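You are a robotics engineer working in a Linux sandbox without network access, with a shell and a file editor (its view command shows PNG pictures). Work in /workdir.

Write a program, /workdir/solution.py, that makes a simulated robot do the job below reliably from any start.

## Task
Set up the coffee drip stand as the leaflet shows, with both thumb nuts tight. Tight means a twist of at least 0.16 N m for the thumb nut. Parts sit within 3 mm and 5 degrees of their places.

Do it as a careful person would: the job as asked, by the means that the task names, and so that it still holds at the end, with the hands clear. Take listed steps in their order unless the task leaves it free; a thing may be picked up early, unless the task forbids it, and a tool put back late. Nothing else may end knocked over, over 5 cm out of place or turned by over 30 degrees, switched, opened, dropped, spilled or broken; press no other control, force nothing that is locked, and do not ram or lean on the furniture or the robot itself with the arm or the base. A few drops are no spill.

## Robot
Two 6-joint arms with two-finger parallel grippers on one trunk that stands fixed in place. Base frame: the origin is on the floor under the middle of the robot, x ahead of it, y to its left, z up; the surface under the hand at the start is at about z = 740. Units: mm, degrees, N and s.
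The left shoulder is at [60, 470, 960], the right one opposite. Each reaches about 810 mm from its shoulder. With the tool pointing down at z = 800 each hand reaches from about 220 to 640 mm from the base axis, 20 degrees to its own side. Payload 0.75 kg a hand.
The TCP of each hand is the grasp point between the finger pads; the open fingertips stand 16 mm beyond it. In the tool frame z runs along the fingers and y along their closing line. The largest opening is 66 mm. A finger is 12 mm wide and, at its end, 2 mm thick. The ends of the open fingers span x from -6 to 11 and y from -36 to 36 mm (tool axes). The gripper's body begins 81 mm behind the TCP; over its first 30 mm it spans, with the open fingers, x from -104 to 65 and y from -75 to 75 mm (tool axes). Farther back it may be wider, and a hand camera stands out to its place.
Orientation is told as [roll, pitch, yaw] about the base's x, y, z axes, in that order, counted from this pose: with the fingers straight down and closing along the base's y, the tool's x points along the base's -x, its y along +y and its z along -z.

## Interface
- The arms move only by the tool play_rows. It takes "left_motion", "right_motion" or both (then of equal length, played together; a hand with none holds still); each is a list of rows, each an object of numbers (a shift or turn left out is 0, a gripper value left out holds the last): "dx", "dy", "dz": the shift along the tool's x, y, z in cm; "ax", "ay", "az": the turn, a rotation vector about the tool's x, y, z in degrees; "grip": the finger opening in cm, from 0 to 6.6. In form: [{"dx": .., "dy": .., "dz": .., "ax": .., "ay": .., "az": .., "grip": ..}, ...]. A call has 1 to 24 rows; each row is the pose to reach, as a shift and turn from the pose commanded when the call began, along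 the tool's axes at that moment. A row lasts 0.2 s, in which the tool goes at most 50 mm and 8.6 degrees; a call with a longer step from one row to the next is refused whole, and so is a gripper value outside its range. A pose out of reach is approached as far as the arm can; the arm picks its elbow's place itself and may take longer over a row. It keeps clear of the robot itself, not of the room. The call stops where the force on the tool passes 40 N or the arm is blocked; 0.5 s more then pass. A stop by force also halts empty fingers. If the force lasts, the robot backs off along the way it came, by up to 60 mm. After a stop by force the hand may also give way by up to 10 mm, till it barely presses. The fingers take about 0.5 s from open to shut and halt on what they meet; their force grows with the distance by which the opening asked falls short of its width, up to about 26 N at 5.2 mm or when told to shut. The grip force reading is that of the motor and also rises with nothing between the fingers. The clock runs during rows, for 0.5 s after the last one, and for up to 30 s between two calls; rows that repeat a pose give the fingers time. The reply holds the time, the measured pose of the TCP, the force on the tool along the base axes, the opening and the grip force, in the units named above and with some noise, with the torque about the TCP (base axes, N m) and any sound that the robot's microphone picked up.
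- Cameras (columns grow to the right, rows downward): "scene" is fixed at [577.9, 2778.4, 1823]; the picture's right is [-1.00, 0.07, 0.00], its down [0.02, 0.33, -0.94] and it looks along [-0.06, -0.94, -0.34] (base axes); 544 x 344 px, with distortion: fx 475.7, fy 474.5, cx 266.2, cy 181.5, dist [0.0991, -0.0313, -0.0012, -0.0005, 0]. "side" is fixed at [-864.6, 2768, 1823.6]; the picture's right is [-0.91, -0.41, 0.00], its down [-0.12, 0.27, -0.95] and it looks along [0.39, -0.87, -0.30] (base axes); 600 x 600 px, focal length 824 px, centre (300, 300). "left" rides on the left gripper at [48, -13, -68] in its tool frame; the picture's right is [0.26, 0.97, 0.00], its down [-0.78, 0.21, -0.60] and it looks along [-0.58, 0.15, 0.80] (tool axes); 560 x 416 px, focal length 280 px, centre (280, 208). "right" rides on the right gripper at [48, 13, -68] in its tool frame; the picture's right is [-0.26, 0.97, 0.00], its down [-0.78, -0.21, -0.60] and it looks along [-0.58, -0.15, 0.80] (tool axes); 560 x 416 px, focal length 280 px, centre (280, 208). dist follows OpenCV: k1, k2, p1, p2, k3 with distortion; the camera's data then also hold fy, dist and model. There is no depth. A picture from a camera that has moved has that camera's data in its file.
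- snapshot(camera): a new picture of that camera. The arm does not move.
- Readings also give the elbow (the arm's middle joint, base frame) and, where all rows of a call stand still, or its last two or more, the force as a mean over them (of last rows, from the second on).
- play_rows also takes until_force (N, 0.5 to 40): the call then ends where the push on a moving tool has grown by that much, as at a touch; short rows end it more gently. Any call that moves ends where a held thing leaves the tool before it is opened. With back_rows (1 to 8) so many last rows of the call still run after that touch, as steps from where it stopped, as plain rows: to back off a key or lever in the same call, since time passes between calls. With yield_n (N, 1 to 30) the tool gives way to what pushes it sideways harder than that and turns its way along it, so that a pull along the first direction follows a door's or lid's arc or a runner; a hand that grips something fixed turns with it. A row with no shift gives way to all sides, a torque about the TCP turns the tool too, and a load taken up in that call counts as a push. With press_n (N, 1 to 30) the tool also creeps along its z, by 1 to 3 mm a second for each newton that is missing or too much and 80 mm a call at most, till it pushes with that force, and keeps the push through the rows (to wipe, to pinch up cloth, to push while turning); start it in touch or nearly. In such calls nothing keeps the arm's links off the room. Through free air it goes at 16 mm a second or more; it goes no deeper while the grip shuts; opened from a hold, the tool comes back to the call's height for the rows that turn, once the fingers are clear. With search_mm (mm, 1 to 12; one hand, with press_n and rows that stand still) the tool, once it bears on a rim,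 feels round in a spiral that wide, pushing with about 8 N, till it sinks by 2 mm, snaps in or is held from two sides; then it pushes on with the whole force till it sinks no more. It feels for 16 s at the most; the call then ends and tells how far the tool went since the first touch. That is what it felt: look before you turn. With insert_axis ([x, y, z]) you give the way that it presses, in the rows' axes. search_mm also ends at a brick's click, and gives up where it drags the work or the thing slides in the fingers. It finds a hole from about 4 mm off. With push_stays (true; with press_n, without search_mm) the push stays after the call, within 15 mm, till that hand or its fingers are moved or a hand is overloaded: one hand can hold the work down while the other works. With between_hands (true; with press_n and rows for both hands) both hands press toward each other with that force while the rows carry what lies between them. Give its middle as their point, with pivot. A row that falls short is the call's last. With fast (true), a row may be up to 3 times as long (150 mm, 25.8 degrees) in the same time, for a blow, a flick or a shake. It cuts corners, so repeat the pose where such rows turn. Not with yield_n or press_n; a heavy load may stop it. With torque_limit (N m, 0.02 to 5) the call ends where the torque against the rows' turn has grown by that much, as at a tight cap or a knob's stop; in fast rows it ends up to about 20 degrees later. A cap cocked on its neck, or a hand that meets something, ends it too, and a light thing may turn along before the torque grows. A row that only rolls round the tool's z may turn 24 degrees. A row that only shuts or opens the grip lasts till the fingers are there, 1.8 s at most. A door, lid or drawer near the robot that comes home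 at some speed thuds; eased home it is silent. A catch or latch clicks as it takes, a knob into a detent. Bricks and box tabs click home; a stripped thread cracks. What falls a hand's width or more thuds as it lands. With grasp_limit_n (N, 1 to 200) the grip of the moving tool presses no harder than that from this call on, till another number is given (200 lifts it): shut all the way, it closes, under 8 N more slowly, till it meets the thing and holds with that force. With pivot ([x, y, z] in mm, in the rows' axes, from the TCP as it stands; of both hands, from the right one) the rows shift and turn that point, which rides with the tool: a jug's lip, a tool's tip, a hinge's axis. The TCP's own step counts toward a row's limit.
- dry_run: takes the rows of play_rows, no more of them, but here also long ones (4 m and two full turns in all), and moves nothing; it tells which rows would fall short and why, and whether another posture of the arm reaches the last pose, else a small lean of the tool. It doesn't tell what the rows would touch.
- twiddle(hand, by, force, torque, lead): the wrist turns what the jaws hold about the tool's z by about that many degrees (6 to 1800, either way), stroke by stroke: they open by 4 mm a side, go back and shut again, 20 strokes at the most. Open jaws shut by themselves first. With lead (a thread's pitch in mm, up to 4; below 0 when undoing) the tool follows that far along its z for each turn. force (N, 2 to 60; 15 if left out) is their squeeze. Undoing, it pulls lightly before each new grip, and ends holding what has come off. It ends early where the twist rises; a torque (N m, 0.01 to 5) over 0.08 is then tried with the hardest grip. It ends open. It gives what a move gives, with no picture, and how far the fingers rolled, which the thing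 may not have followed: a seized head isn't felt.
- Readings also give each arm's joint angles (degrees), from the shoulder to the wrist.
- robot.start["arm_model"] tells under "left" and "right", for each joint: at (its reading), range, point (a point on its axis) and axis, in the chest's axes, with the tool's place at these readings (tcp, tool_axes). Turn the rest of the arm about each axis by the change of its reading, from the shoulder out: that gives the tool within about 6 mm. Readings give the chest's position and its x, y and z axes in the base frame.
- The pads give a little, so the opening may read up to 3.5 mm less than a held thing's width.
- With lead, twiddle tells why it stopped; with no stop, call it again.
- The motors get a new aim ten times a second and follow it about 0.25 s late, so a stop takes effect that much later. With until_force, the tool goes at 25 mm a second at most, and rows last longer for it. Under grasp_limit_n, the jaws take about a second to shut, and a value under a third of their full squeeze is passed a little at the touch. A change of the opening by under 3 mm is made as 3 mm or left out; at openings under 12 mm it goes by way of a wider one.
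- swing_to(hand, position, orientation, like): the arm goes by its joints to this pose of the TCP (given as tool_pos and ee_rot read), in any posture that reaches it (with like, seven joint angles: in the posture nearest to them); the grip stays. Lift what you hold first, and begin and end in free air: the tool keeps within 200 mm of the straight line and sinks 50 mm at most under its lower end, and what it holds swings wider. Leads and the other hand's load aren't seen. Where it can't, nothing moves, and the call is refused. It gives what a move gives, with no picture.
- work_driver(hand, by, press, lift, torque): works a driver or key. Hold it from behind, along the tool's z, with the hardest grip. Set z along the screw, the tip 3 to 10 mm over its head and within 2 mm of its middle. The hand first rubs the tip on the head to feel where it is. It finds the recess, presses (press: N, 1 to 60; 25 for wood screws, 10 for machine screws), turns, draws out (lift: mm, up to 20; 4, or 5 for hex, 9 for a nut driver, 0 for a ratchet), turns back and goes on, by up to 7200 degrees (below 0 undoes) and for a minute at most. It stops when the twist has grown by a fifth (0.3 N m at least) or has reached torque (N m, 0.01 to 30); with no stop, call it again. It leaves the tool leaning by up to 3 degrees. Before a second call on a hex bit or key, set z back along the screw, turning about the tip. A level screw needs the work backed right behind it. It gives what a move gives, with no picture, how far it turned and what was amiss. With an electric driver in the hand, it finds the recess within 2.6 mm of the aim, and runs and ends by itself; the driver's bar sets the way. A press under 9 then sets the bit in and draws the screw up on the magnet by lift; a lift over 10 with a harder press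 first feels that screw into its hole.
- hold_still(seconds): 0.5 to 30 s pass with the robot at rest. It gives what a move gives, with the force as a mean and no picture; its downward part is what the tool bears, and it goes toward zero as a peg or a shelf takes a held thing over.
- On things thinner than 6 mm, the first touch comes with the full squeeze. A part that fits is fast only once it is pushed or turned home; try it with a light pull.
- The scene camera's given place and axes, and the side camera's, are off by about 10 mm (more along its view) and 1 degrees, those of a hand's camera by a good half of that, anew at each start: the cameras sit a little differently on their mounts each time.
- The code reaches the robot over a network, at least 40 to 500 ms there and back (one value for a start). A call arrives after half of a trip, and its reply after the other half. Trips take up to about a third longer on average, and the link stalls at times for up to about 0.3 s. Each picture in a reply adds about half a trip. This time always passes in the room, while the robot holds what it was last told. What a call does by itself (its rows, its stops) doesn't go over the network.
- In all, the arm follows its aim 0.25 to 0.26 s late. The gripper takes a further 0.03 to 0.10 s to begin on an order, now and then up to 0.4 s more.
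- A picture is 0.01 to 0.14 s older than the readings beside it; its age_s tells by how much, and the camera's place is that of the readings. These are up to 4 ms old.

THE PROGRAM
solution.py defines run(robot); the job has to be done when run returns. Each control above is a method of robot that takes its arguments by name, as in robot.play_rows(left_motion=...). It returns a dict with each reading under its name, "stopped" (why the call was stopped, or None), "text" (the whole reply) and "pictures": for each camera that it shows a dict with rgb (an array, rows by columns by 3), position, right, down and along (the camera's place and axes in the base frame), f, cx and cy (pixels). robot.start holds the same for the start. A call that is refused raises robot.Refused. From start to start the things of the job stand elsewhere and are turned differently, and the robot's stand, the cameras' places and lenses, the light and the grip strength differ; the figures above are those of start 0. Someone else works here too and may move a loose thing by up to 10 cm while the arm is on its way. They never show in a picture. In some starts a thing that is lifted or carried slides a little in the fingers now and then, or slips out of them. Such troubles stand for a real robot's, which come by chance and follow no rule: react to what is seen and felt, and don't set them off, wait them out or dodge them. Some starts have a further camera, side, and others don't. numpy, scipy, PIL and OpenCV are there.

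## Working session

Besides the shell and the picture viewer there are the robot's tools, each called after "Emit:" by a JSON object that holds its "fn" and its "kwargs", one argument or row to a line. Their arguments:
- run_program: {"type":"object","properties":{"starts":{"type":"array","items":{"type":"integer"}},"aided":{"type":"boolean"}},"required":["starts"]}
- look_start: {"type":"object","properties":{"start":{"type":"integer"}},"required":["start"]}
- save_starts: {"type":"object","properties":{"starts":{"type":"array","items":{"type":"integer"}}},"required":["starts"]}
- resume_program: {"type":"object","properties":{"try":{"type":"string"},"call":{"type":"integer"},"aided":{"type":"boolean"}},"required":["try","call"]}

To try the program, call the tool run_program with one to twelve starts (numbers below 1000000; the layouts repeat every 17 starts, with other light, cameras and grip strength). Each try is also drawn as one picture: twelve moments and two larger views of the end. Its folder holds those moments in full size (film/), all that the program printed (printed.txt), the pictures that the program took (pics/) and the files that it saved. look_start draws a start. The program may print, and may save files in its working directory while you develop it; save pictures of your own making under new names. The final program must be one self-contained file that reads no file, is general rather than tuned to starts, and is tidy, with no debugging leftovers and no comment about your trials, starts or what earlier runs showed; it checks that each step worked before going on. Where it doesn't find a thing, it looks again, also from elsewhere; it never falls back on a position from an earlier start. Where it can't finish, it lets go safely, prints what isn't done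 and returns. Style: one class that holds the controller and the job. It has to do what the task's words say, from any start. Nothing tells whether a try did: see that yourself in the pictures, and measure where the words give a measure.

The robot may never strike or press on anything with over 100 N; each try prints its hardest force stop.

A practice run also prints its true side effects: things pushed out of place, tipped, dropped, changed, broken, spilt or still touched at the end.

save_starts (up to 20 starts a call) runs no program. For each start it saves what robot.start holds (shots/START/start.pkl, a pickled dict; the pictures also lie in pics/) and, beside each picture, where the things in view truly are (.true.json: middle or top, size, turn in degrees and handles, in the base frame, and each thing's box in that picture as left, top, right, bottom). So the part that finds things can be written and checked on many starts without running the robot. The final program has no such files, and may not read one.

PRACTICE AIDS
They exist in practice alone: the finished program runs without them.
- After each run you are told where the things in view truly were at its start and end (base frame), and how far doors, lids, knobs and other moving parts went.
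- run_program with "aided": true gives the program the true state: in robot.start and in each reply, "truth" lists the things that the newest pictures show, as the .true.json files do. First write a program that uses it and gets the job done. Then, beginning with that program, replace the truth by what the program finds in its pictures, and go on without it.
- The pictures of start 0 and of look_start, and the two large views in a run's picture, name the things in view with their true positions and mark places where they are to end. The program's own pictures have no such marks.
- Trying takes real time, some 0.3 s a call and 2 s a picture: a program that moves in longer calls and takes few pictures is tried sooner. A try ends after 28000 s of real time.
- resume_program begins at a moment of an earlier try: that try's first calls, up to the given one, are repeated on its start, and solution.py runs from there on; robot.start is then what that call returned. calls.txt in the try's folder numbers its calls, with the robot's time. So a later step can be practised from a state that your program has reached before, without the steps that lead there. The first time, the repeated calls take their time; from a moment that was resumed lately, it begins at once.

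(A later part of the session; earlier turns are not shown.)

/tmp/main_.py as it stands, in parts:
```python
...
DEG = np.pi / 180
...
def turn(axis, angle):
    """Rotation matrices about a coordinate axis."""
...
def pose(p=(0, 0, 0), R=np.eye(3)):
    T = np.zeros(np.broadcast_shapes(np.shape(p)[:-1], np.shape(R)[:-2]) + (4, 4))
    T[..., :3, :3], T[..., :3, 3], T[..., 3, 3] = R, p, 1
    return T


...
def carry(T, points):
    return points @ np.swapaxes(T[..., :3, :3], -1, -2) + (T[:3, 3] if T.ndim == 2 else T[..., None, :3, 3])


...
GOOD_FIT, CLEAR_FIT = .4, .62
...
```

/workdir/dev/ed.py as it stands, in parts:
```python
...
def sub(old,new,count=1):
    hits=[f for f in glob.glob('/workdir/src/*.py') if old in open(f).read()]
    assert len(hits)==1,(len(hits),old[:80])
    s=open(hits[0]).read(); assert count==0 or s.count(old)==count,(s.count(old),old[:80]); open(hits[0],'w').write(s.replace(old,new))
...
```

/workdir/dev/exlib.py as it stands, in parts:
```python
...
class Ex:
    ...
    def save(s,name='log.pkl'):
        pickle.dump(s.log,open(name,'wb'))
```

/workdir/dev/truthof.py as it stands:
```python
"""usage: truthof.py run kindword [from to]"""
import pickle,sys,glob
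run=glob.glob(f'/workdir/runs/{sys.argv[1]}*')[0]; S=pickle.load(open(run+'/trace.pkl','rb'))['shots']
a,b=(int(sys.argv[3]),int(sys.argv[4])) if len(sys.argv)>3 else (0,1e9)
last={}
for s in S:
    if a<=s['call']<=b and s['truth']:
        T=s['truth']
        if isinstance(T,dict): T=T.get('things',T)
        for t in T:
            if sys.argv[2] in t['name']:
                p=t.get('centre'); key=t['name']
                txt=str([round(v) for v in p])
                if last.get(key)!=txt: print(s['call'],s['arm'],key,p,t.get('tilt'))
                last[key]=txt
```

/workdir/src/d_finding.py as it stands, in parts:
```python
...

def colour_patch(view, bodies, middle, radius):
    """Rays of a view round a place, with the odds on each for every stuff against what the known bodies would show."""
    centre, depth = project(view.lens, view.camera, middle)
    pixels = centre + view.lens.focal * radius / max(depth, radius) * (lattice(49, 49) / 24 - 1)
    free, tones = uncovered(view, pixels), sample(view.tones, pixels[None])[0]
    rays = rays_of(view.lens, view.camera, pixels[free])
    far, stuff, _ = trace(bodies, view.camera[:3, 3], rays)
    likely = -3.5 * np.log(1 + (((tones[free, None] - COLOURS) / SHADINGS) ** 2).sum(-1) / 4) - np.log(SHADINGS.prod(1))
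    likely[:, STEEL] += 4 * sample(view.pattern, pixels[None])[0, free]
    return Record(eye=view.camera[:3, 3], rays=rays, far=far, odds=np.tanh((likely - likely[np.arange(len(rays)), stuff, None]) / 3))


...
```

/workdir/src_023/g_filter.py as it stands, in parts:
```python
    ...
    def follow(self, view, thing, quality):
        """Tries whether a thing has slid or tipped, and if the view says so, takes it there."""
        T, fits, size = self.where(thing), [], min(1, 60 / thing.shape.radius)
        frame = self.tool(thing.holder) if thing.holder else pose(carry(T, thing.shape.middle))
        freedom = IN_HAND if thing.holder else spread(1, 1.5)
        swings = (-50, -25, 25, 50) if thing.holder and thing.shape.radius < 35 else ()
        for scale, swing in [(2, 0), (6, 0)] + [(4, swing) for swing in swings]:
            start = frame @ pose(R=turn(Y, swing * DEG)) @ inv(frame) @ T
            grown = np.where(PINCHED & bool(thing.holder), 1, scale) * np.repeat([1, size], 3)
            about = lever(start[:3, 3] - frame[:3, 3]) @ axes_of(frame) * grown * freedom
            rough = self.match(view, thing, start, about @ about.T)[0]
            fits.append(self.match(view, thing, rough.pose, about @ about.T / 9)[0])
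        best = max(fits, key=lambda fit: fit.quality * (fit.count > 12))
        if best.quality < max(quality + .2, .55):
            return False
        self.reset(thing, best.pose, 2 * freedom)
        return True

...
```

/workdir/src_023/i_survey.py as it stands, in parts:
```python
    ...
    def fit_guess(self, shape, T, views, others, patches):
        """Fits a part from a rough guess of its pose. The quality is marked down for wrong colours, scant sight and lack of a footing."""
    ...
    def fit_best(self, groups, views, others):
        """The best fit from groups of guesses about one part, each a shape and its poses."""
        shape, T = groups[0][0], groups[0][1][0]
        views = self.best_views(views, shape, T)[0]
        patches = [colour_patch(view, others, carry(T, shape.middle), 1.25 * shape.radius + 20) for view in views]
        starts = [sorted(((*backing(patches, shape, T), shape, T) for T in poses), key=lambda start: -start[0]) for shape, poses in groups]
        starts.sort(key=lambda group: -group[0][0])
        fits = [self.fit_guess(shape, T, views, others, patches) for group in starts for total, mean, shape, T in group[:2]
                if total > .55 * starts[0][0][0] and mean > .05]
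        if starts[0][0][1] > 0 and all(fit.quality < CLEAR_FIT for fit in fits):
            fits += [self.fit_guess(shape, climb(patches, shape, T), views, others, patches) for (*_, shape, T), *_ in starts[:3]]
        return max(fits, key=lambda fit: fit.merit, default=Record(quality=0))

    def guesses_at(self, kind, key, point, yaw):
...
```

View /workdir/v/a.png

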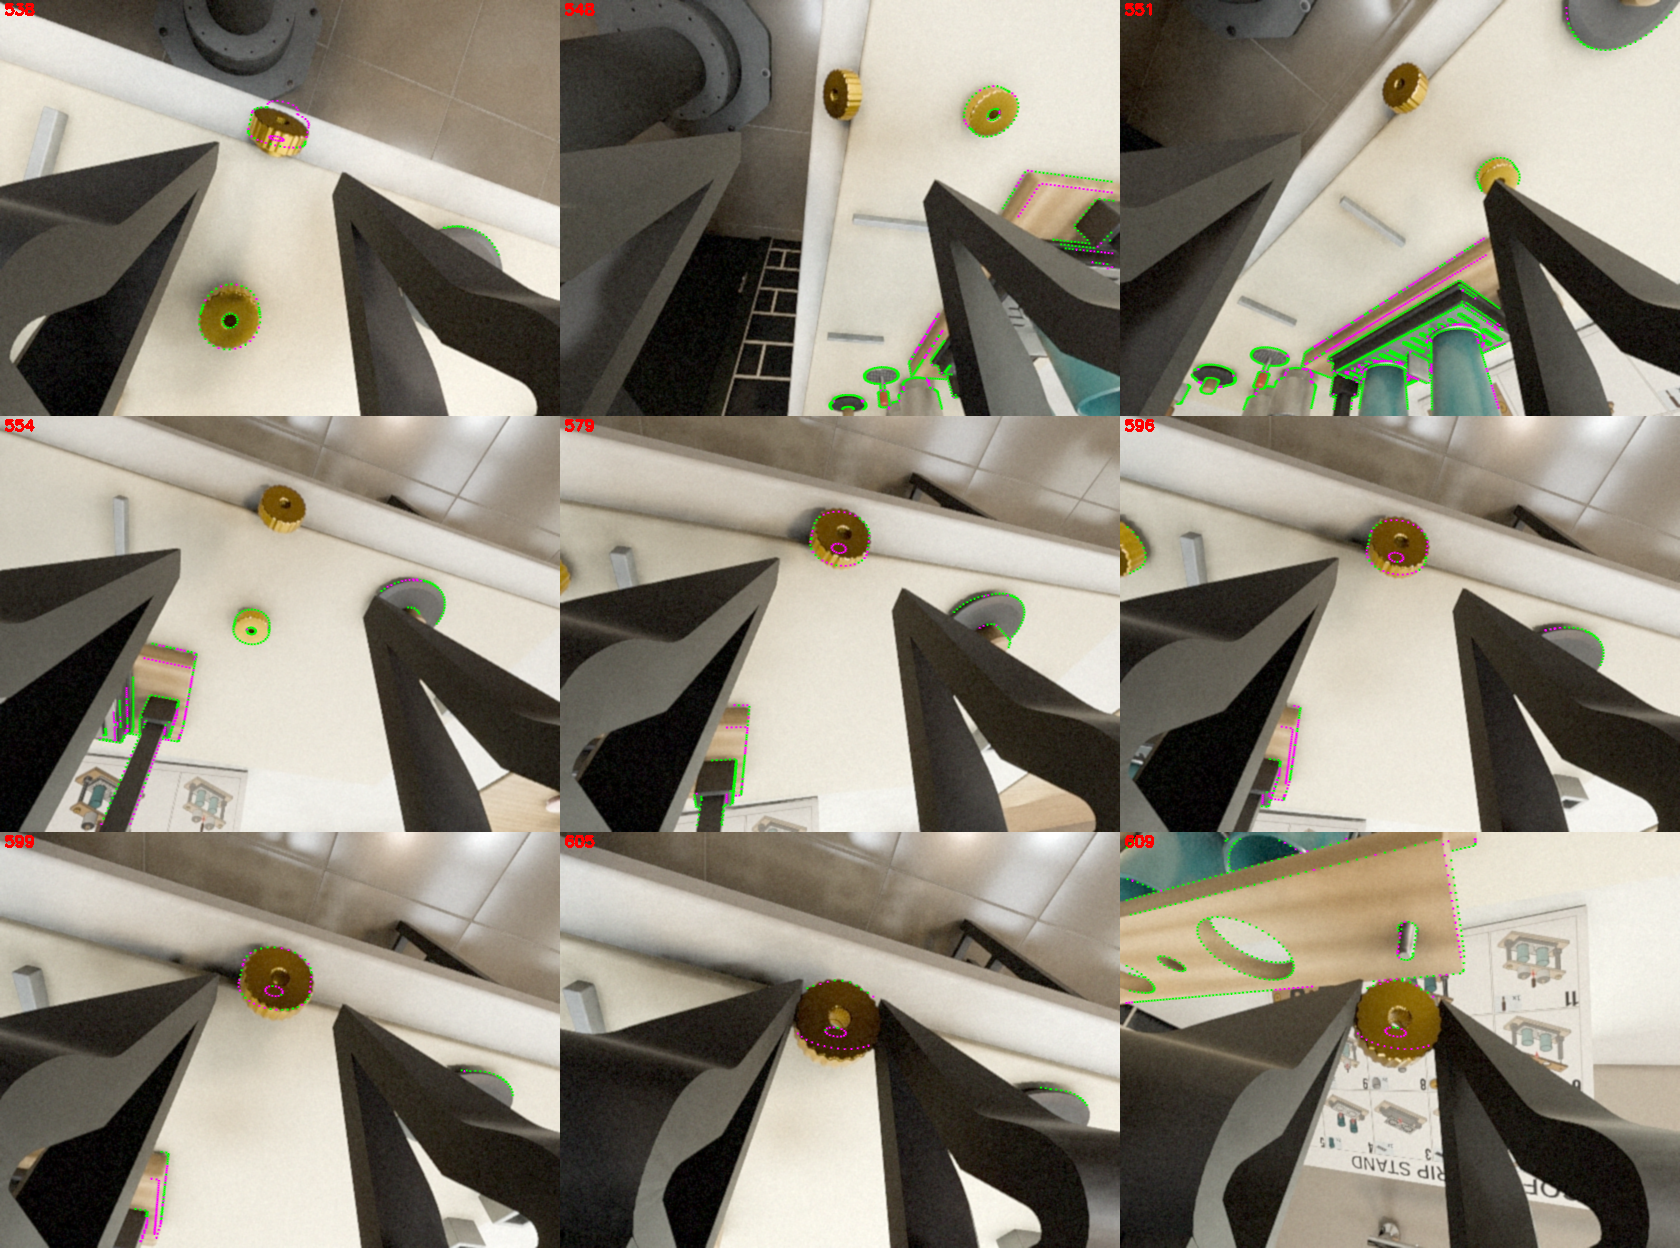

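```bash
cd /workdir; export OMP_NUM_THREADS=1 OPENBLAS_NUM_THREADS=1; cat dev/ed.py; python3 - <<'E'
exec(open('dev/ed.py').read())
sub('src/i_survey.py','''        return max(fits, key=lambda fit: fit.merit, default=Record(quality=0))
''','''        best = max(fits, key=lambda fit: fit.merit, default=Record(quality=0))
        if .3 < best.quality < CLEAR_FIT and shape.radius < 20:
            fits = [self.fit_guess(shape, T, views, others, patches) for T in tumbled(shape, best.pose)]
            best = max(best, *fits, key=lambda fit: fit.merit)
        return best
''')
sub('src/d_finding.py','''def colour_patch(''','''def tumbled(shape, T):
    """A part turned about its middle into many attitudes."""
    R = [turn(Z, heading * DEG) @ turn(X, tilt * DEG) for tilt in (30, 60, 90, 120) for heading in range(tilt, tilt + 360, 60)]
    return pose(carry(T, shape.middle), np.array(R)) @ pose(-shape.middle)


def colour_patch(''')
sub('src/g_filter.py','(-50, -25, 25, 50)','(-80, -50, -25, 25, 50, 80)')
E
python3 dev/t12.py 023_start108 nut 548 551 554;python3 dev/t12.py 023_start108 nut 587 590 593; grep -B8 -A12 "nut is not where" runs/023_start10[36]/log.txt runs/023_start113/log.txt | grep -E "TAKE|look|adopt|EXAM" | cut -c1-170
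```

```text
import glob
def sub(old,new,count=1):
    hits=[f for f in glob.glob('/workdir/src/*.py') if old in open(f).read()]
    assert len(hits)==1,(len(hits),old[:80])
    s=open(hits[0]).read(); assert count==0 or s.count(old)==count,(s.count(old),old[:80]); open(hits[0],'w').write(s.replace(old,new))
def redef(name,new):
    """replace a function or method by name"""
    import re
    for f in glob.glob('/workdir/src/*.py'):
        s=open(f).read(); m=re.search(r'^( *)def '+name+r'\(',s,re.M)
        if m:
            ind=len(m.group(1)); e=re.compile(r'\n\n*(?= {0,%d}\S)'%ind).search(s,m.end()); end=e.start() if e else len(s.rstrip('\n'))
            open(f,'w').write(s[:m.start()]+new.strip('\n')+s[end:] if new else s[:m.start()]+s[end:].lstrip('\n')); return
    raise KeyError(name)
[([501.0, 152.0, 755.0], 0), ([413.0, 148.0, 752.0], 56)]
[548] [(np.float64(0.59), array([407.08, 149.61, 751.18]), 55)] 1s
[551] [(np.float64(0.65), array([407.39, 150.  , 751.13]), 39)] 1s
[554] [(np.float64(0.61), array([407.55, 150.95, 750.99]), 31)] 1s
[548, 551, 554] [(np.float64(0.43), array([407.64, 150.82, 750.53]), 31)] 3s
[([448.0, 20.0, 755.0], 0), ([413.0, 148.0, 752.0], 56)]
[587] [(np.float64(0.63), array([407.25, 149.63, 750.83]), 47)] 1s
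[590] [(np.float64(0.65), array([407.75, 150.25, 750.66]), 30)] 1s
[593] [(np.float64(0.62), array([407.63, 151.06, 751.49]), 35)] 1s
[587, 590, 593] [(np.float64(0.46), array([407.69, 150.32, 750.63]), 31)] 3s
runs/023_start103/log.txt- 404   742   look r base:0.79 ?brid:0.86 post:0.55 post:0.59 
runs/023_start103/log.txt- 404   742 TAKE nut left  cost 1.3 at [362.1 256.9 738.8] tilt 9 grip [ 0.   1.2 12.7] rel -22 lean 16 heading 2
runs/023_start103/log.txt- 409   756   look l ?nut:0.36 
runs/023_start103/log.txt- 414   762   look l base:0.70 
runs/023_start103/log.txt- 414   762   EXAMINE nut [360.6 258.1 748.7] tilt 10
runs/023_start103/log.txt- 417   767   look l base:0.60 
runs/023_start103/log.txt- 420   772   look l base:0.57 
runs/023_start103/log.txt- 423   777   look l  
runs/023_start103/log.txt- 423   777   adopt nut 0.56 [362.4 256.9 740.1] tilt 12
runs/023_start103/log.txt- 423   777 TAKE nut left  cost 1.6 at [362.4 256.9 740.1] tilt 12 grip [ 1.1  0.6 12.7] rel -22 lean 24 heading -112
runs/023_start103/log.txt- 426   788   look l base:0.42 ?nut:0.39 
runs/023_start106/log.txt- 527   896   look l base:0.33 post:0.58 post:0.73 ?brid:0.77 
runs/023_start106/log.txt- 527   896 TAKE nut left  cost 24.3 at [325.2 301.2 754. ] tilt 90 grip [ 0.5  1.9 11.8] rel 82 lean 17 heading -180
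runs/023_start106/log.txt- 532   916   look l ?nut:0.33 
runs/023_start106/log.txt- 538   926   look l base:0.66 
runs/023_start106/log.txt- 538   926   EXAMINE nut [319.3 301.3 753.9] tilt 82
runs/023_start106/log.txt- 541   930   look l base:0.56 
runs/023_start106/log.txt- 544   935   look l  
runs/023_start106/log.txt- 547   940   look l  
runs/023_start106/log.txt- 547   940   adopt nut 0.64 [325.4 300.8 753.4] tilt 90
runs/023_start106/log.txt- 547   940 TAKE nut left  cost 25.9 at [325.4 300.8 753.4] tilt 90 grip [-0.1 -0.5 11.4] rel 82 lean 17 heading -180
runs/023_start106/log.txt- 551   957   look l ?nut:0.33 
runs/023_start113/log.txt- 521   870   look r ?nut:0.71 
runs/023_start113/log.txt- 523   871   look l base:0.80 post:0.62 ?nut:0.47 
runs/023_start113/log.txt- 523   871 TAKE nut right  cost 0.1 at [419.3   3.  747.6] tilt 0 grip [ 0.1 -0.3 10.4] rel -15 lean 15 heading 163
runs/023_start113/log.txt- 528   886   look r base:0.71 ?nut:0.26 
runs/023_start113/log.txt- 535   902   look l base:0.70 
runs/023_start113/log.txt- 535   902   EXAMINE nut [419.6   2.7 754.8] tilt 4
runs/023_start113/log.txt- 538   906   look l base:0.53 
runs/023_start113/log.txt- 541   911   look l base:0.61 
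runs/023_start113/log.txt- 544   915   look l base:0.64 
runs/023_start113/log.txt- 544   915   adopt nut 0.71 [419.4   3.  747.9] tilt 0
runs/023_start113/log.txt- 544   915 TAKE nut right  cost 0.6 at [419.4   3.  747.9] tilt 0 grip [ 0.2  0.7 10.8] rel 30 lean 30 heading -15
runs/023_start113/log.txt- 549   929   look r base:0.48 ?nut:0.71 Traceback (most recent call last):
  File "<stdin>", line 2, in <module>
  File "<string>", line 4, in sub
AssertionError: (0, 'src/i_survey.py')
```

```bash
cd /workdir; export OMP_NUM_THREADS=1 OPENBLAS_NUM_THREADS=1; python3 - <<'E'
exec(open('dev/ed.py').read())
sub('''        return max(fits, key=lambda fit: fit.merit, default=Record(quality=0))
''','''        best = max(fits, key=lambda fit: fit.merit, default=Record(quality=0))
        if .3 < best.quality < CLEAR_FIT and shape.radius < 20:
            fits = [self.fit_guess(shape, T, views, others, patches) for T in tumbled(shape, best.pose)]
            best = max(best, *fits, key=lambda fit: fit.merit)
        return best
''')
sub('''def colour_patch(''','''def tumbled(shape, T):
    """A part turned about its middle into many attitudes."""
    R = [turn(Z, heading * DEG) @ turn(X, tilt * DEG) for tilt in (30, 60, 90, 120) for heading in range(tilt, tilt + 360, 60)]
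    return pose(carry(T, shape.middle), np.array(R)) @ pose(-shape.middle)


def colour_patch(''')
sub('(-50, -25, 25, 50)','(-80, -50, -25, 25, 50, 80)')
E
python3 dev/t12.py 023_start108 nut 548 551 554;python3 dev/t12.py 023_start108 nut 587 590 593
python3 dev/show.py 023_start103 409 426 -k 3 -c 180,50,380,230; cp v/a.png v/a1.png; python3 dev/show.py 023_start106 532 551 -k 3 -c 180,50,380,230; cp v/a.png v/a2.png;  python3 dev/show.py 023_start113 528 549 -k 3 -c 180,50,380,230; python3 -c "
from PIL import Image; import numpy as np
Image.fromarray(np.vstack([np.array(Image.open(f'v/{n}.png')) for n in ('a1','a2','a')])).save('v/b.png')"; grep -n "nut=" -A3 src/b_shapes.py; cat src/c_pictures.py
```

```text
[([501.0, 152.0, 755.0], 0), ([413.0, 148.0, 752.0], 56)]
[548] [(np.float64(0.7), array([410.8 , 149.88, 750.21]), 56)] 2s
[551] [(np.float64(0.65), array([407.39, 150.  , 751.13]), 39)] 1s
[554] [(np.float64(0.68), array([410.62, 150.39, 751.99]), 58)] 2s
[548, 551, 554] [(np.float64(0.74), array([410.67, 150.39, 752.03]), 57)] 7s
[([448.0, 20.0, 755.0], 0), ([413.0, 148.0, 752.0], 56)]
[587] [(np.float64(0.63), array([407.25, 149.63, 750.83]), 47)] 1s
[590] [(np.float64(0.65), array([407.75, 150.25, 750.66]), 30)] 1s
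[593] [(np.float64(0.62), array([407.63, 151.06, 751.49]), 35)] 1s
[587, 590, 593] [(np.float64(0.74), array([410.74, 150.36, 752.14]), 57)] 7s
76:    nut=turned((3.35, 0), (7.3, 0, BRASS), (7.3, 5.8, BRASS), (13.65, 5.8, BRASS), (13.65, 14.9, BRASS), (3.35, 14.9, BRASS), (3.35, 0, SLOT)),
77-    cup=turned((0, 0), (18.8, 0, SHINY), (18.8, 15.9, SHINY), (28, 15.9, SHINY), (28, 57.9, SHINY), (26, 57.9, STEEL),
78-               (26, 18.5, BORE), (0, 18.5, STEEL)),
79-    disc=turned((0, 0), (24, 0, STEEL), (24, 2.2, STEEL), (3, 2.2, STEEL), (3, 22.7, STEEL), (6.9, 22.7, RED),
# ---------------------------------------------------------------- pictures

DRAWS = np.r_[np.zeros((1, 6)), 1.2 * np.random.default_rng(0).standard_normal((2500, 6))]


def develop(rgb):
    """A picture balanced on its bright ground: sharp, as brightness and two hues both sharp and soft, and its fine pattern."""
    image = cv2.GaussianBlur(np.float32(rgb), (0, 0), .6)
    pixels = image[::4, ::4].reshape(-1, 3)
    bright = pixels[pixels.sum(1) >= np.percentile(pixels.sum(1), 75)]
    image *= np.float32([.96, .93, .86] / np.maximum(np.median(bright, 0), 1))
    tones = np.dstack([image.mean(2), -np.diff(np.log(image + .05))])
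    soft = cv2.GaussianBlur(tones, (0, 0), 1.3)
    pattern = np.float32(ramp(cv2.blur(np.abs(tones - soft)[..., 0], (7, 7)), .015, .035))
    return Record(image=image, tones=tones, soft=soft, pattern=pattern, free=np.ones_like(pattern))


def halved(view):
    """The view at half the size, for things so near that their shapes' small faults would show."""
    small = {name: cv2.resize(getattr(view, name), None, fx=.5, fy=.5, interpolation=cv2.INTER_AREA) for name in ('image', 'tones', 'free')}
    lens = Record(focal=view.lens.focal / 2, centre=view.lens.centre / 2 - .25)
    return Record(lens=lens, soft=cv2.GaussianBlur(small['tones'], (0, 0), 1.3), **small)


def project(lens, camera, points):
    """Pixels and depths of points."""
    seen = carry(inv(camera), points)
    return lens.focal * seen[..., :2] / np.maximum(seen[..., 2:], 1) + lens.centre, seen[..., 2]


def rays_of(lens, camera, pixels):
    return unit(np.c_[(pixels - lens.centre) / lens.focal, np.ones(len(pixels))]) @ camera[:3, :3].T


def sample(image, pixels, border=cv2.BORDER_REPLICATE):
    pixels = np.float32(pixels)
    return cv2.remap(image, pixels[..., 0], pixels[..., 1], cv2.INTER_LINEAR, borderMode=border)


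def uncovered(view, pixels):
    return sample(view.free, pixels.reshape(-1, *pixels.shape[-2:]), cv2.BORDER_CONSTANT).reshape(pixels.shape[:-1]) > .99


def showing(view, camera, T, edges):
    return uncovered(view, project(view.lens, camera, carry(T, edges.points))[0])


def contrast(stuffs):
    """Which change of tone tells two stuffs apart, and how clearly."""
    expected = COLOURS[stuffs[:, 1]] - COLOURS[stuffs[:, 0]]
    telling = expected / (SHADINGS[stuffs] ** 2).sum(1)
    return telling, (telling * expected).sum(1)


def agreement(steps, stuffs):
    """How far steps in tone go the way that is expected between two stuffs; 1 for the full step."""
    telling, clearness = contrast(stuffs)
    return ((steps * telling).sum(-1) + 8 * np.abs(steps[..., 0]) / (1 + clearness ** 2)) / (1 + clearness)


def edge_offsets(view, pixels, normals, stuffs, reach):
    """Seeks along each normal for the step between two stuffs. Gives its offset and its strength."""
    steps = np.arange(-np.ceil(reach) - 2, np.ceil(reach) + 2.1, .5)
    line = pixels + normals * steps[:, None, None]
    image, tones = sample(view.image, line), sample(view.tones, line)
    slope = norm(image[3:] - image[:-3]) / 1.5
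    gate = ramp(agreement(tones[5:] - tones[:-5], stuffs), .04, .25)
    steps, before, peak, after = steps[1:-4, None] + .75, slope[:-2], slope[1:-1], slope[2:]
    merit = ((peak >= before) & (peak > after)) * gate * np.minimum(peak, .25) * np.exp(-.85 * (steps / reach) ** 2)
    best = merit.argmax(0), np.arange(len(pixels))
    before, peak, after = before[best], peak[best], after[best]
    offsets = steps[best[0], 0] + np.clip(.25 * (before - after) / np.minimum(before - 2 * peak + after, -1e-6), -.5, .5)
    return offsets, (merit[best] > 0) * gate[best] * ramp(peak, .015, .12)


def visible_edges(view, camera, bodies, k):
    """The edge points of body k that show in a view, with their normals in the picture and the stuffs beside them."""
    shape, T = bodies[k]
    eye = camera[:3, 3]
    points, tangents = outline(shape, carry(inv(T), eye))
    spots = carry(T, points)
    pixels, depth = project(view.lens, camera, spots)
    keep = (depth > 15) & uncovered(view, pixels)
    if keep.sum() < 6:
        return Record(points=[])
    points, spots, pixels = points[keep], spots[keep], pixels[keep]
    along = project(view.lens, camera, spots + tangents[keep] @ T[:3, :3].T)[0] - pixels
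    normals = unit(along)[:, ::-1] * [1, -1]
    rays = rays_of(view.lens, camera, np.concatenate([pixels + step * normals for step in (-1, 1, 0, -3, 3)]))
    far, stuffs, who = (a.reshape(5, -1) for a in trace(bodies, eye, rays))
    narrow_crease = (FLANKS[stuffs[0]] == FLANKS[stuffs[1]]) & (stuffs[:2] != stuffs[3:]).any(0)
    keep = (stuffs[0] != stuffs[1]) & ~narrow_crease & (who[:2] == k).any(0) & (far[2] > norm(spots - eye) - 1.5)
    stuffs = stuffs[:2, keep].T
    return Record(points=points[keep], normals=normals[keep], stuffs=stuffs, outward=((who[0] == k) * 1. - (who[1] == k))[keep],
                  weights=np.minimum(1, .8 * norm(along[keep])) * ramp(contrast(stuffs)[1], -.8, 3.5))


def edge_slopes(lens, camera, T, edges):
    """How the edges move in the picture with a twist of their body, and with a likely swelling of its outline."""
    spots = carry(T, edges.points)
    pixels, depth = project(lens, camera, spots)
    depth = np.maximum(depth, 15)
    pull = np.c_[edges.normals * lens.focal, ((lens.centre - pixels) * edges.normals).sum(1)] / depth[:, None] @ camera[:3, :3].T
    return np.c_[pull, np.cross(spots - T[:3, 3], pull), edges.outward * np.hypot(.2, .25 * lens.focal / depth)]


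def measure_edges(view, camera, T, edges, reach):
    """Offsets of the edges in the picture, their weights and their slopes."""
    pixels = project(view.lens, camera, carry(T, edges.points))[0]
    offsets, weights = edge_offsets(view, pixels, edges.normals, edges.stuffs, reach)
    return offsets, weights * edges.weights * uncovered(view, pixels), edge_slopes(view.lens, camera, T, edges)


def weigh(slopes, weights, offsets):
    """Information and evidence on a twist whatever the swelling, and the swelling's slopes for a given twist."""
    H, g = slopes.T @ (slopes * weights[:, None]), slopes.T @ (weights * offsets)
    share = np.r_[H[6, :6], g[6]] / (H[6, 6] + 1)
    return H[:6, :6] - np.outer(H[6, :6], share[:6]), g[:6] - H[6, :6] * share[6], share


def edge_support(view, camera, poses, edges):
    """How well the picture bears the edges out, for many poses of their body at once."""
    take = slice(None, None, 1 + len(edges.points) // 150)
    pixels = project(view.lens, camera, carry(poses, edges.points[take]))[0]
    step = sample(view.soft, pixels + 1.5 * edges.normals[take]) - sample(view.soft, pixels - 1.5 * edges.normals[take])
    rarity = 1 / (.1 + ((edges.normals[take] @ edges.normals[take].T) ** 2).mean(1))
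    support = np.clip(agreement(step, edges.stuffs[take]), -.3, .5) * uncovered(view, pixels)
    return support @ (edges.weights[take] * rarity) * take.step


def robust(errors, scale):
    return 1 / (1 + (errors / scale) ** 2) ** 2


def root_of(cov):
    values, vectors = np.linalg.eigh(cov)
    return vectors * np.sqrt(np.maximum(values, 0))


def align(looks, bodies, k, cov):
    """Fits body k to its edges. looks are pairs of view and camera pose; cov tells how far off the body may be."""
    seen = [(view, camera, visible_edges(view, camera, bodies, k)) for view, camera in looks]
    seen = [look for look in seen if len(look[2].points) > 5]
    return fit_edges(seen, bodies[k][1], cov) if seen else Record(pose=bodies[k][1], count=0, quality=0)


def fit_edges(seen, start, cov):
    """A random search that narrows down, then robust least squares. The quality is the share of edges found."""
    twist, root = np.zeros(6), root_of(cov)

    def measure(reach):
        return [np.concatenate(part) for part in
                zip(*(measure_edges(view, camera, nudge(start, twist), edges, reach) for view, camera, edges in seen))]

    doubt, guesses, scale = np.percentile(norm(measure(1)[2][:, :6] @ root), 80), np.zeros((1, 6)), 1.
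    while doubt * scale > 1.5:
        draws = DRAWS[:max(30, int(min(300 * doubt, len(DRAWS)) / len(guesses)))]
        guesses = (guesses[:, None] + scale * draws).reshape(-1, 6)
        support = sum(edge_support(view, camera, nudge(start, guesses @ root.T), edges) for view, camera, edges in seen)
        guesses = guesses[np.argsort(.008 * support.max() * (guesses ** 2).sum(1) - support)[:20]]
        twist, scale = root @ guesses[0], .45 * scale
    swelling = 0
    for reach in (3.5, 2.5, 1.5, 1.5):
        offsets, weights, slopes = measure(reach)
        offsets += slopes[:, :6] @ twist
        for scale in (reach, reach / 2, max(reach / 4, .5)):
            information, evidence, share = weigh(slopes, weights * robust(offsets - slopes @ np.r_[twist, swelling], scale), offsets)
            twist = np.linalg.solve(np.eye(6) + cov @ information, cov @ evidence)
            swelling = share[6] - share[:6] @ twist
    expected = np.concatenate([edges.weights * showing(view, camera, nudge(start, twist), edges) for view, camera, edges in seen])
    found = np.minimum(3 * weights, expected) * robust(offsets - slopes @ np.r_[twist, swelling], 1.3)
    facing = (np.concatenate([edges.normals for *_, edges in seen]) @ turn(Z, np.arange(6) * 30 * DEG)[:, :2, X].T) ** 4
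    overall = found.sum() / (expected.sum() + 3)
    return Record(pose=nudge(start, twist), information=information, evidence=evidence, count=expected.sum(),
                  quality=(overall + ((found @ facing + overall) / (expected @ facing + 1)).min()) / 2)


# ---------------------------------------------------------------- the gripper

OPEN, TIP = 66., 16.


def finger_section(back):
    """Extent of a finger at some distance behind its tip: x from and to, y from and to beyond half the opening."""
    flare = np.maximum(back - 42, 0)
    return -2.2 - .364 * back, 7.6 + .201 * back, .101 * back, 2.1 + .439 * back + 1.4 * np.minimum(flare, 12)


def finger_edges(width):
    """Straight edges of both fingers as the hand camera sees them, as points and tangents."""
    back = np.linspace(2, 40, 26)
    (_, x1, _, y1), (x0, _, y0, _) = finger_section(back), finger_section(1.5 * back)
    lines = [np.c_[x1, y1, TIP - back][::-1], np.c_[np.linspace(6, -.7, 8), np.zeros(8), np.full(8, TIP)],
             np.c_[x0, y0, TIP - 1.5 * back]]
    points = np.concatenate(lines) + [0, width / 2, 0]
    tangents = np.concatenate([np.tile(unit(line[-1] - line[0]), (len(line), 1)) for line in lines])
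    return np.r_[points, points * [1, -1, 1]], np.r_[tangents, tangents * [-1, 1, -1]]


def fit_mount(views, mount):
    """Corrects the camera's place on the hand by the outlines of the fingers. Gives it with the fit's quality."""
    seen = []
    for view in views:
        points, tangents = finger_edges(view.width)
        along = project(view.lens, mount, points + tangents)[0] - project(view.lens, mount, points)[0]
        seen.append((view, mount, Record(points=points, normals=unit(along)[:, ::-1] * [1, -1], weights=np.ones(len(points)),
                                         outward=0, stuffs=np.tile([GROUND, BLACK], (len(points), 1)))))
    fit = max((fit_edges(seen, pose(shift), np.diag(spread(6, .35) ** 2)) for shift in 6 * DRAWS[:5, :3]), key=lambda fit: fit.quality)
    return inv(fit.pose) @ mount, fit.quality


def finger_free(lens, mount, width):
    """Where the picture is not covered by the fingers."""
    free = np.zeros(lens.size, np.uint8)
    free[3:-3, 3:-3] = 1
    outer, inner = np.array([0, 40, 50, 56, 66]), np.array([90, 0])
    (_, x1, _, y1), (x0, _, y0, _) = finger_section(outer), finger_section(inner)
    rim = np.r_[np.c_[x1, y1 + [0, 0, 2, 6, 30], TIP - outer], [[-10, 80, -70]], np.c_[x0, y0, TIP - inner], [[7.6, 0, TIP]]]
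    for s in (-1, 1):
        corners = np.int32(project(lens, mount, (rim + [0, width / 2, 0]) * [1, s, 1])[0].round())
        cv2.fillPoly(free, [corners], 0)
    return np.float32(cv2.erode(free, np.ones((7, 7), np.uint8)))


def cover_balls(view, camera, centres, radii):
    """Takes what some balls hide out of a view."""
    for pixel, depth, radius in zip(*project(view.lens, camera, centres), radii):
        if depth > radius + 10 and norm(pixel) < 2000:
            cv2.circle(view.free, tuple(map(int, pixel)), int(view.lens.focal * (1.1 * radius + 1.5) / depth + 2), 0, -1)
```

View /workdir/v/b.png

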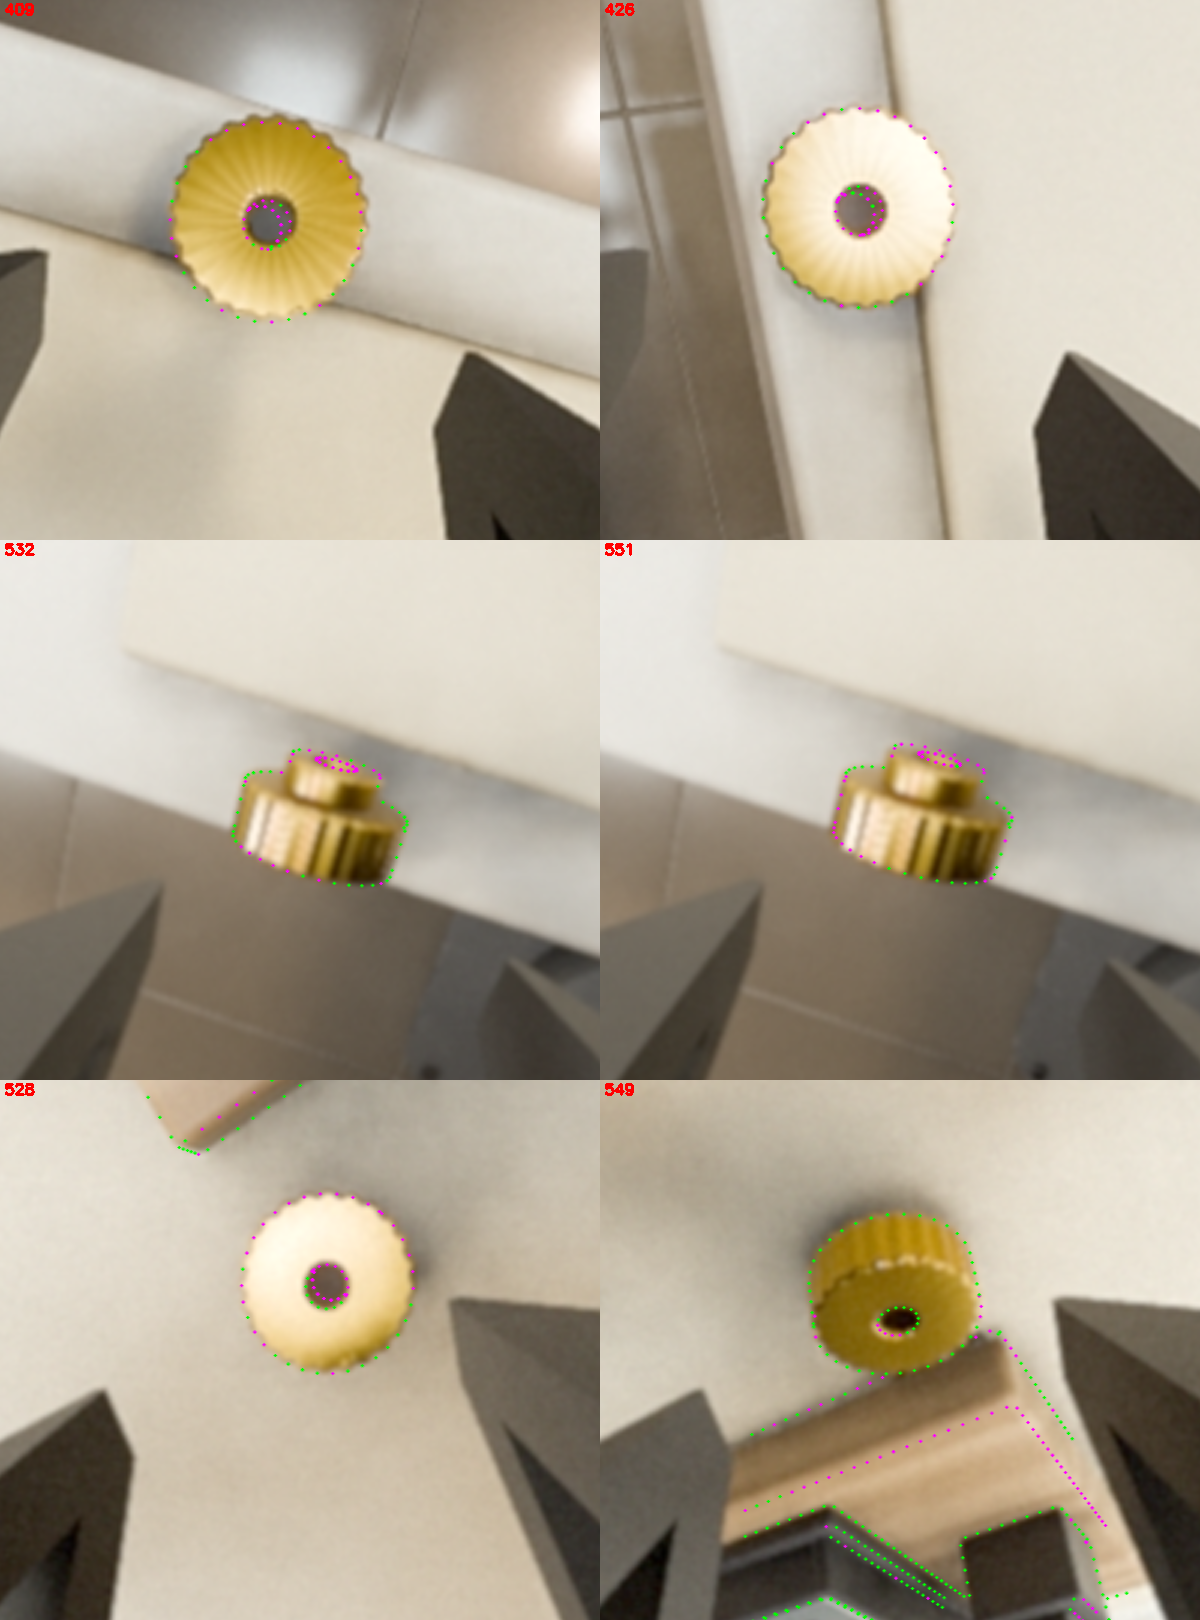

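```bash
cd /workdir; awk '$1>=3225 && $1<=3620' runs/023_start108/log.txt | grep -v '^ *[0-9]* *[0-9]* *settle' | grep -v 'look . *\(base:[0-9.]*\)\? *$' | cut -c1-190 | head -110; python3 dev/truthof.py 023_start108 disc 3200 4100 | awk '{k=$3$4$5$6$7$8; if(!(k in s)){s[k]=1; print}}' | head -40
```

```text
3225  5272   grip 21 -> 20.7 f0.1 moved [0.6 0.  0.2]
3228  5275   look r cup:0.37 ?disc:0.40 
3230  5277   look l cup:0.40 ?disc:0.75 
3230  5277   end off [ 0.7 -0.7  0.1] tilt 0.1
3230  5277   plan cpu 1.1
3230  5277 TAKE disc right  cost 2.9 at [ 522.  -222.7  747.8] tilt 0 grip [-1.1  0.  31.9] rel 60 lean 60 heading 114
3235  5292   look r base:0.54 ?disc:0.61 
3238  5296   look r base:0.54 ?disc:0.77 
3241  5300   grip 0 -> 12.6 f33.4 moved [ 0.2  0.  -0. ]
3242  5303 PUT disc right [594.8   7.6 989.1] 
3244  5304   FOLLOWED disc 0.47 [-0.8  2.  -4.1 -0.7 -0.4 -0.1]
3244  5304   look r base:0.61 *disc:0.75 | hand disc [ 2.5 -0.4  4.   0.2  0.8  0.1] | off [ -72.5 -228.4 -195.8] tilt 0.3 sd 1.17
3245  5310 DROP disc 21/25 [ 581.4   -5.8 1071.4] tilt 0
3246  5311   SOUND ['heard: thud, thud']
3246  5311   grip 25 -> 24.6 f0.1 moved [-0.   0.2  0.8]
3248  5314   grip 0 -> 0.0 f26.3 moved [-0.8  1.3  0.7]
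3248  5314   end off [-14.  -11.7  83.8] tilt 0.5
3248  5314 SETBACK RuntimeError('practice drop of the disc')
3249  5314   grip 66 -> 65.7 f0.1 moved [-0.  0. -0.]
3249  5314   FORGET disc [ 580.8   -4.1 1072.9] misfits 0
3250  5316   grip 13 -> 12.9 f0.0 moved [ 0.4  0.1 -0.6]
3260  5337   EXAMINE disc [508.9 -57.3 766.3] tilt 1
3270  5357   adopt disc 0.74 [508.5 -58.2 747.9] tilt 0
3270  5357   SOUGHT disc missing 1->0 cpu 8
3272  5359   look r base:0.74 ?beak:0.51 
3274  5361   vantage 1.11->0.49 cpu 2.7 [541.8 -77.2 909.8]
3277  5370   look r base:0.70 ?beak:0.65 
3281  5373   look r base:0.69 ?beak:0.70 
3281  5373   plan cpu 1.1
3281  5373 TAKE disc left  cost 2.2 at [508.8 -57.7 747.9] tilt 1 grip [ 0.3  1.1 31.8] rel 52 lean 53 heading -15
3286  5387   look l base:0.68 ?disc:0.72 
3289  5391   look l base:0.66 ?disc:0.78 
3292  5395   grip 0 -> 12.6 f33.5 moved [ 0.1 -0.4  0.5]
3293  5398 PUT disc left [594.8   7.6 989.1] 
3295  5399   look l base:0.65 *disc:0.76 | hand disc [-1.  -0.  -0.6  0.1  0.2  0. ] | off [ -86.7  -63.4 -198. ] tilt 0.6 sd 1.08
3300  5408   look l *disc:0.64 | hand disc [-1.  -0.  -0.5  0.1  0.5 -0.1] | off [-1.1  0.7 55.3] tilt 0.6 sd 1.32
3300  5408   vantage 1.32->1.13 cpu 0.4 [ 536.4  -90.6 1136.9]
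3305  5416   rub 0 [ 0.6  0.3 -2.   0.2 -0.1 -0.1] F [10.4, -8.3, 3.9] | off [ 0.6  0.4 28.9] tilt 0.2 sd 1.32
3306  5418   rub 0 [ 0.1  1.   4.1  0.  -0.3 -0.1] F [-1.6, 1.8, -0.7] | off [ 0.3  1.  25.1] tilt 0.3 sd 1.32
3307  5420   rub 0 [ 0.7 -0.4 -2.8  0.2 -0.   0. ] F [8.5, -6.9, 1.9] | off [ 0.7 -0.2 14.3] tilt 0.2 sd 1.32
3308  5421   rub 0 [ 0.4 -0.9 -0.3  0.  -0.4 -0.1] F [9.2, -8.2, 3.3] | off [ 0.6 -0.9  6. ] tilt 0.4 sd 1.32
3309  5423   rub 0 [ 0.1 -0.8  4.9 -0.3 -0.3 -0.1] F [2.9, -2.1, 0.6] | off [ 0.2 -1.   2.9] tilt 0.4 sd 1.32
3312  5427   grip 21 -> 20.7 f0.0 moved [ 0.   0.1 -0.1]
3315  5430   look l ?disc:0.09 
3317  5432   vantage 1.69->1.22 cpu 0.4 [ 502.4  107.6 1159.6]
3320  5435   look l ?disc:0.13 
3321  5440   vantage 2.00->1.35 cpu 0.3 [ 509.2  -23.4 1117.7]
3324  5446   look r ?disc:0.22 
3325  5451   vantage 2.27->1.30 cpu 0.4 [ 563.4   80.8 1099.5]
3328  5457   look l ?disc:0.01 
3328  5457   FORGET disc [596.6   8.4 989.3] misfits 4
3328  5457   end off [1.8 0.8 0.2] tilt 0.1
3328  5457 SETBACK RuntimeError('the disc is not in its seat')
3329  5458   grip 66 -> 65.7 f0.1 moved [-0.   0.   0.3]
3330  5459   grip 66 -> 66.0 f0.0 moved [-0.  -0.1  0. ]
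3333  5463   EXAMINE disc [597.2   7.3 968. ] tilt 1
3342  5482   adopt disc 0.66 [597.9   7.1 949.5] tilt 1
3342  5482   SOUGHT disc missing 1->0 cpu 24
3342  5482   plan cpu 0.8
3342  5482 TAKE disc right  cost 2.6 at [597.9   7.1 949.5] tilt 1 grip [-1.1  0.  31.9] rel 60 lean 59 heading 60
3346  5509   look r ?disc:0.51 
3349  5512   look r ?disc:0.68 
3351  5516   grip 0 -> 12.6 f32.8 moved [-0.   0.1  0.3]
3352  5518 PUT disc right [594.8   7.6 989.1] 
3354  5519   look r *disc:0.66 | hand disc [-1.   0.5  1.  -0.2 -0.6  0.1] | off [3.8 2.7 3.9] tilt 1.3 sd 1.21
3358  5526   look r *disc:0.55 | hand disc [-1.   0.5  1.2 -0.2 -0.5  0.2] | off [ 1.5 -2.1 52.6] tilt 0.3 sd 1.30
3358  5526   vantage 1.30->1.08 cpu 0.4 [ 535.   106.8 1154.2]
3360  5530   rub 0 [ 1.8 -1.8 -1.8 -0.2 -0.  -0.1] F [-2.9, -4.0, -3.4] | off [ 1.8 -1.9 29.2] tilt 0.2 sd 1.30
3361  5532   rub 0 [ 0.7 -1.   0.5 -0.1 -0.   0.1] F [-1.6, -1.7, -2.3] | off [ 0.7 -1.  21.7] tilt 0.1 sd 1.30
3362  5534   rub 0 [ 0.7  0.4 -1.  -0.   0.   0.1] F [1.5, 0.9, -1.2] | off [ 0.7  0.4 12.7] tilt 0.0 sd 1.30
3363  5535   rub 0 [-1.1  0.8 -0.2 -0.  -0.   0.3] F [-5.2, -4.8, -2.5] | off [-1.1  0.8  4.5] tilt 0.0 sd 1.30
3364  5537   rub 0 [ 0.8  0.2 -1.7 -0.   0.2 -0.2] F [-3.2, -4.1, -1.4] | off [ 0.7  0.2 -4.3] tilt 0.2 sd 1.30
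3365  5538   SOUND ['heard: thud']
3365  5538   grip 21 -> 20.4 f0.0 moved [ 0.6 -0.2  0.8]
3368  5541   look r ?disc:0.12 
3370  5543   vantage 1.71->1.18 cpu 0.2 [ 506.7 -120.9 1176.5]
3373  5548   look r ?disc:0.08 
3374  5552   vantage 2.01->1.22 cpu 0.3 [ 533.2   88.6 1130.8]
3377  5558   look l ?disc:0.12 
3378  5562   vantage 2.28->1.41 cpu 0.2 [ 468.7  -72.8 1178.8]
3381  5568   look r ?disc:0.10 
3381  5568   FORGET disc [596.1   7.5 989. ] misfits 4
3381  5568   end off [ 1.3 -0.  -0.2] tilt 0.1
3381  5568 SETBACK RuntimeError('the disc is not in its seat')
3382  5569   grip 66 -> 65.7 f0.0 moved [-0.   0.   0.1]
3383  5570   grip 66 -> 66.0 f0.1 moved [-0.  -0.1 -0. ]
3393  5587   EXAMINE disc [532.3  43.9 776. ] tilt 37
3402  5599   adopt disc 0.78 [542.   43.8 762.3] tilt 37
3402  5599   SOUGHT disc missing 1->0 cpu 4
3402  5599   plan cpu 4.1
3402  5599 TAKE disc right  cost 6.7 at [542.   43.8 762.3] tilt 37 grip [-1.1 -0.3 31.8] rel 52 lean 52 heading 109
3407  5619   look r base:0.63 ?disc:0.73 
3410  5622   look r base:0.70 ?disc:0.73 
3415  5629   grip 0 -> 12.6 f33.1 moved [-0.2 -0.  -0.1]
3416  5632 PUT disc right [594.8   7.6 989.1] 
3418  5633   look r base:0.77 *disc:0.60 | hand disc [-0.7 -0.3  0.6  0.7 -1.6 -0.2] | off [ -53.3   37.1 -182.5] tilt 37.0 sd 1.05
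3418  5633   end off [ -53.3   37.1 -182.5] tilt 37.0
3418  5633 SETBACK RuntimeError('the disc cannot be seated as it is held')
3418  5633 FAILED lid the disc cannot be seated as it is held
3419  5634   grip 66 -> 65.7 f0.0 moved [0. 0. 0.]
3419  5634 PUT disc right [512.7  -5.3 748. ] STAGED
3421  5636   look r base:0.79 *disc:0.58 | hand disc [-0.7 -0.3  0.7  0.6 -1.7 -0.2] | off [28.6 50.9 59.1] tilt 36.9 sd 0.80
3426  5650   look r base:0.66 *disc:0.62 | hand disc [-0.6 -0.2  0.7  0.6 -1.8 -0.3] | off [ 1.  -1.  16.8] tilt 0.5 sd 0.60
3428  5654   rub 0 [0.3 0.4 2.7 0.1 0.  0. ] F [-3.5, -4.0, 0.7] | off [0.2 0.4 0.2] tilt 0.1 sd 0.60
3429  5655   grip 21 -> 20.7 f0.2 moved [0.  0.  0.2]
3430  5658   end off [0.3 0.4 0. ] tilt 0.0
3431  5658   grip 66 -> 65.7 f0.0 moved [0. 0. 0.]
3432  5660   grip 31 -> 30.6 f0.2 moved [ 0.  -0.3  0.2]
3433  5666 STATE brush
3433  5666 cpu 566 wall 7141
3202 right press disc [523.0, -225.0, 767.0] 0
3202 right press disc [464.0, -480.0, 811.0] 11
3208 right press disc [608.0, -86.0, 971.0] 2
3211 left press disc [608.0, -86.0, 972.0] 2
3214 left press disc [608.0, -87.0, 972.0] 2
3228 right press disc [611.0, -86.0, 930.0] 0
3244 right press disc [523.0, -225.0, 813.0] 0
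3253 right press disc [510.0, -60.0, 767.0] 0
3295 left press disc [509.0, -58.0, 810.0] 0
3300 left press disc [596.0, 6.0, 1062.0] 1
3315 left press disc [599.0, 6.0, 969.0] 0
3354 right press disc [600.0, 6.0, 1011.0] 0
3358 right press disc [598.0, 2.0, 1060.0] 2
3368 right press disc [533.0, 41.0, 777.0] 37
3418 right press disc [533.0, 41.0, 822.0] 37
3421 right press disc [532.0, 41.0, 822.0] 37
3426 right press disc [515.0, -9.0, 784.0] 0
3437 left press disc [514.0, -7.0, 767.0] 0
3447 left press disc [513.0, -5.0, 809.0] 0
3452 left press disc [597.0, 5.0, 1059.0] 1
3464 left press disc [595.0, 5.0, 969.0] 0
3492 right press disc [595.0, 7.0, 1013.0] 0
3496 right press disc [596.0, 4.0, 1056.0] 2
3509 right press disc [597.0, 4.0, 969.0] 0
3550 left press disc [596.0, 3.0, 1017.0] 0
3554 left press disc [597.0, 6.0, 1056.0] 1
3569 left press disc [597.0, 6.0, 969.0] 0
3607 left press disc [598.0, 7.0, 1018.0] 0
3611 left press disc [597.0, 5.0, 1053.0] 1
3630 left press disc [598.0, 8.0, 969.0] 0
3670 right press disc [599.0, 7.0, 1005.0] 1
3674 right press disc [595.0, 5.0, 1057.0] 2
3692 right press disc [592.0, 4.0, 969.0] 0
3735 right press disc [593.0, 4.0, 1015.0] 0
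3738 right press disc [597.0, 3.0, 1068.0] 2
3751 right press disc [597.0, 5.0, 969.0] 0
3801 right press disc [598.0, 4.0, 1011.0] 1
3804 right press disc [597.0, 5.0, 1068.0] 1
3858 left press disc [595.0, 5.0, 1020.0] 0
3865 left press disc [575.0, 23.0, 966.0] 16
```

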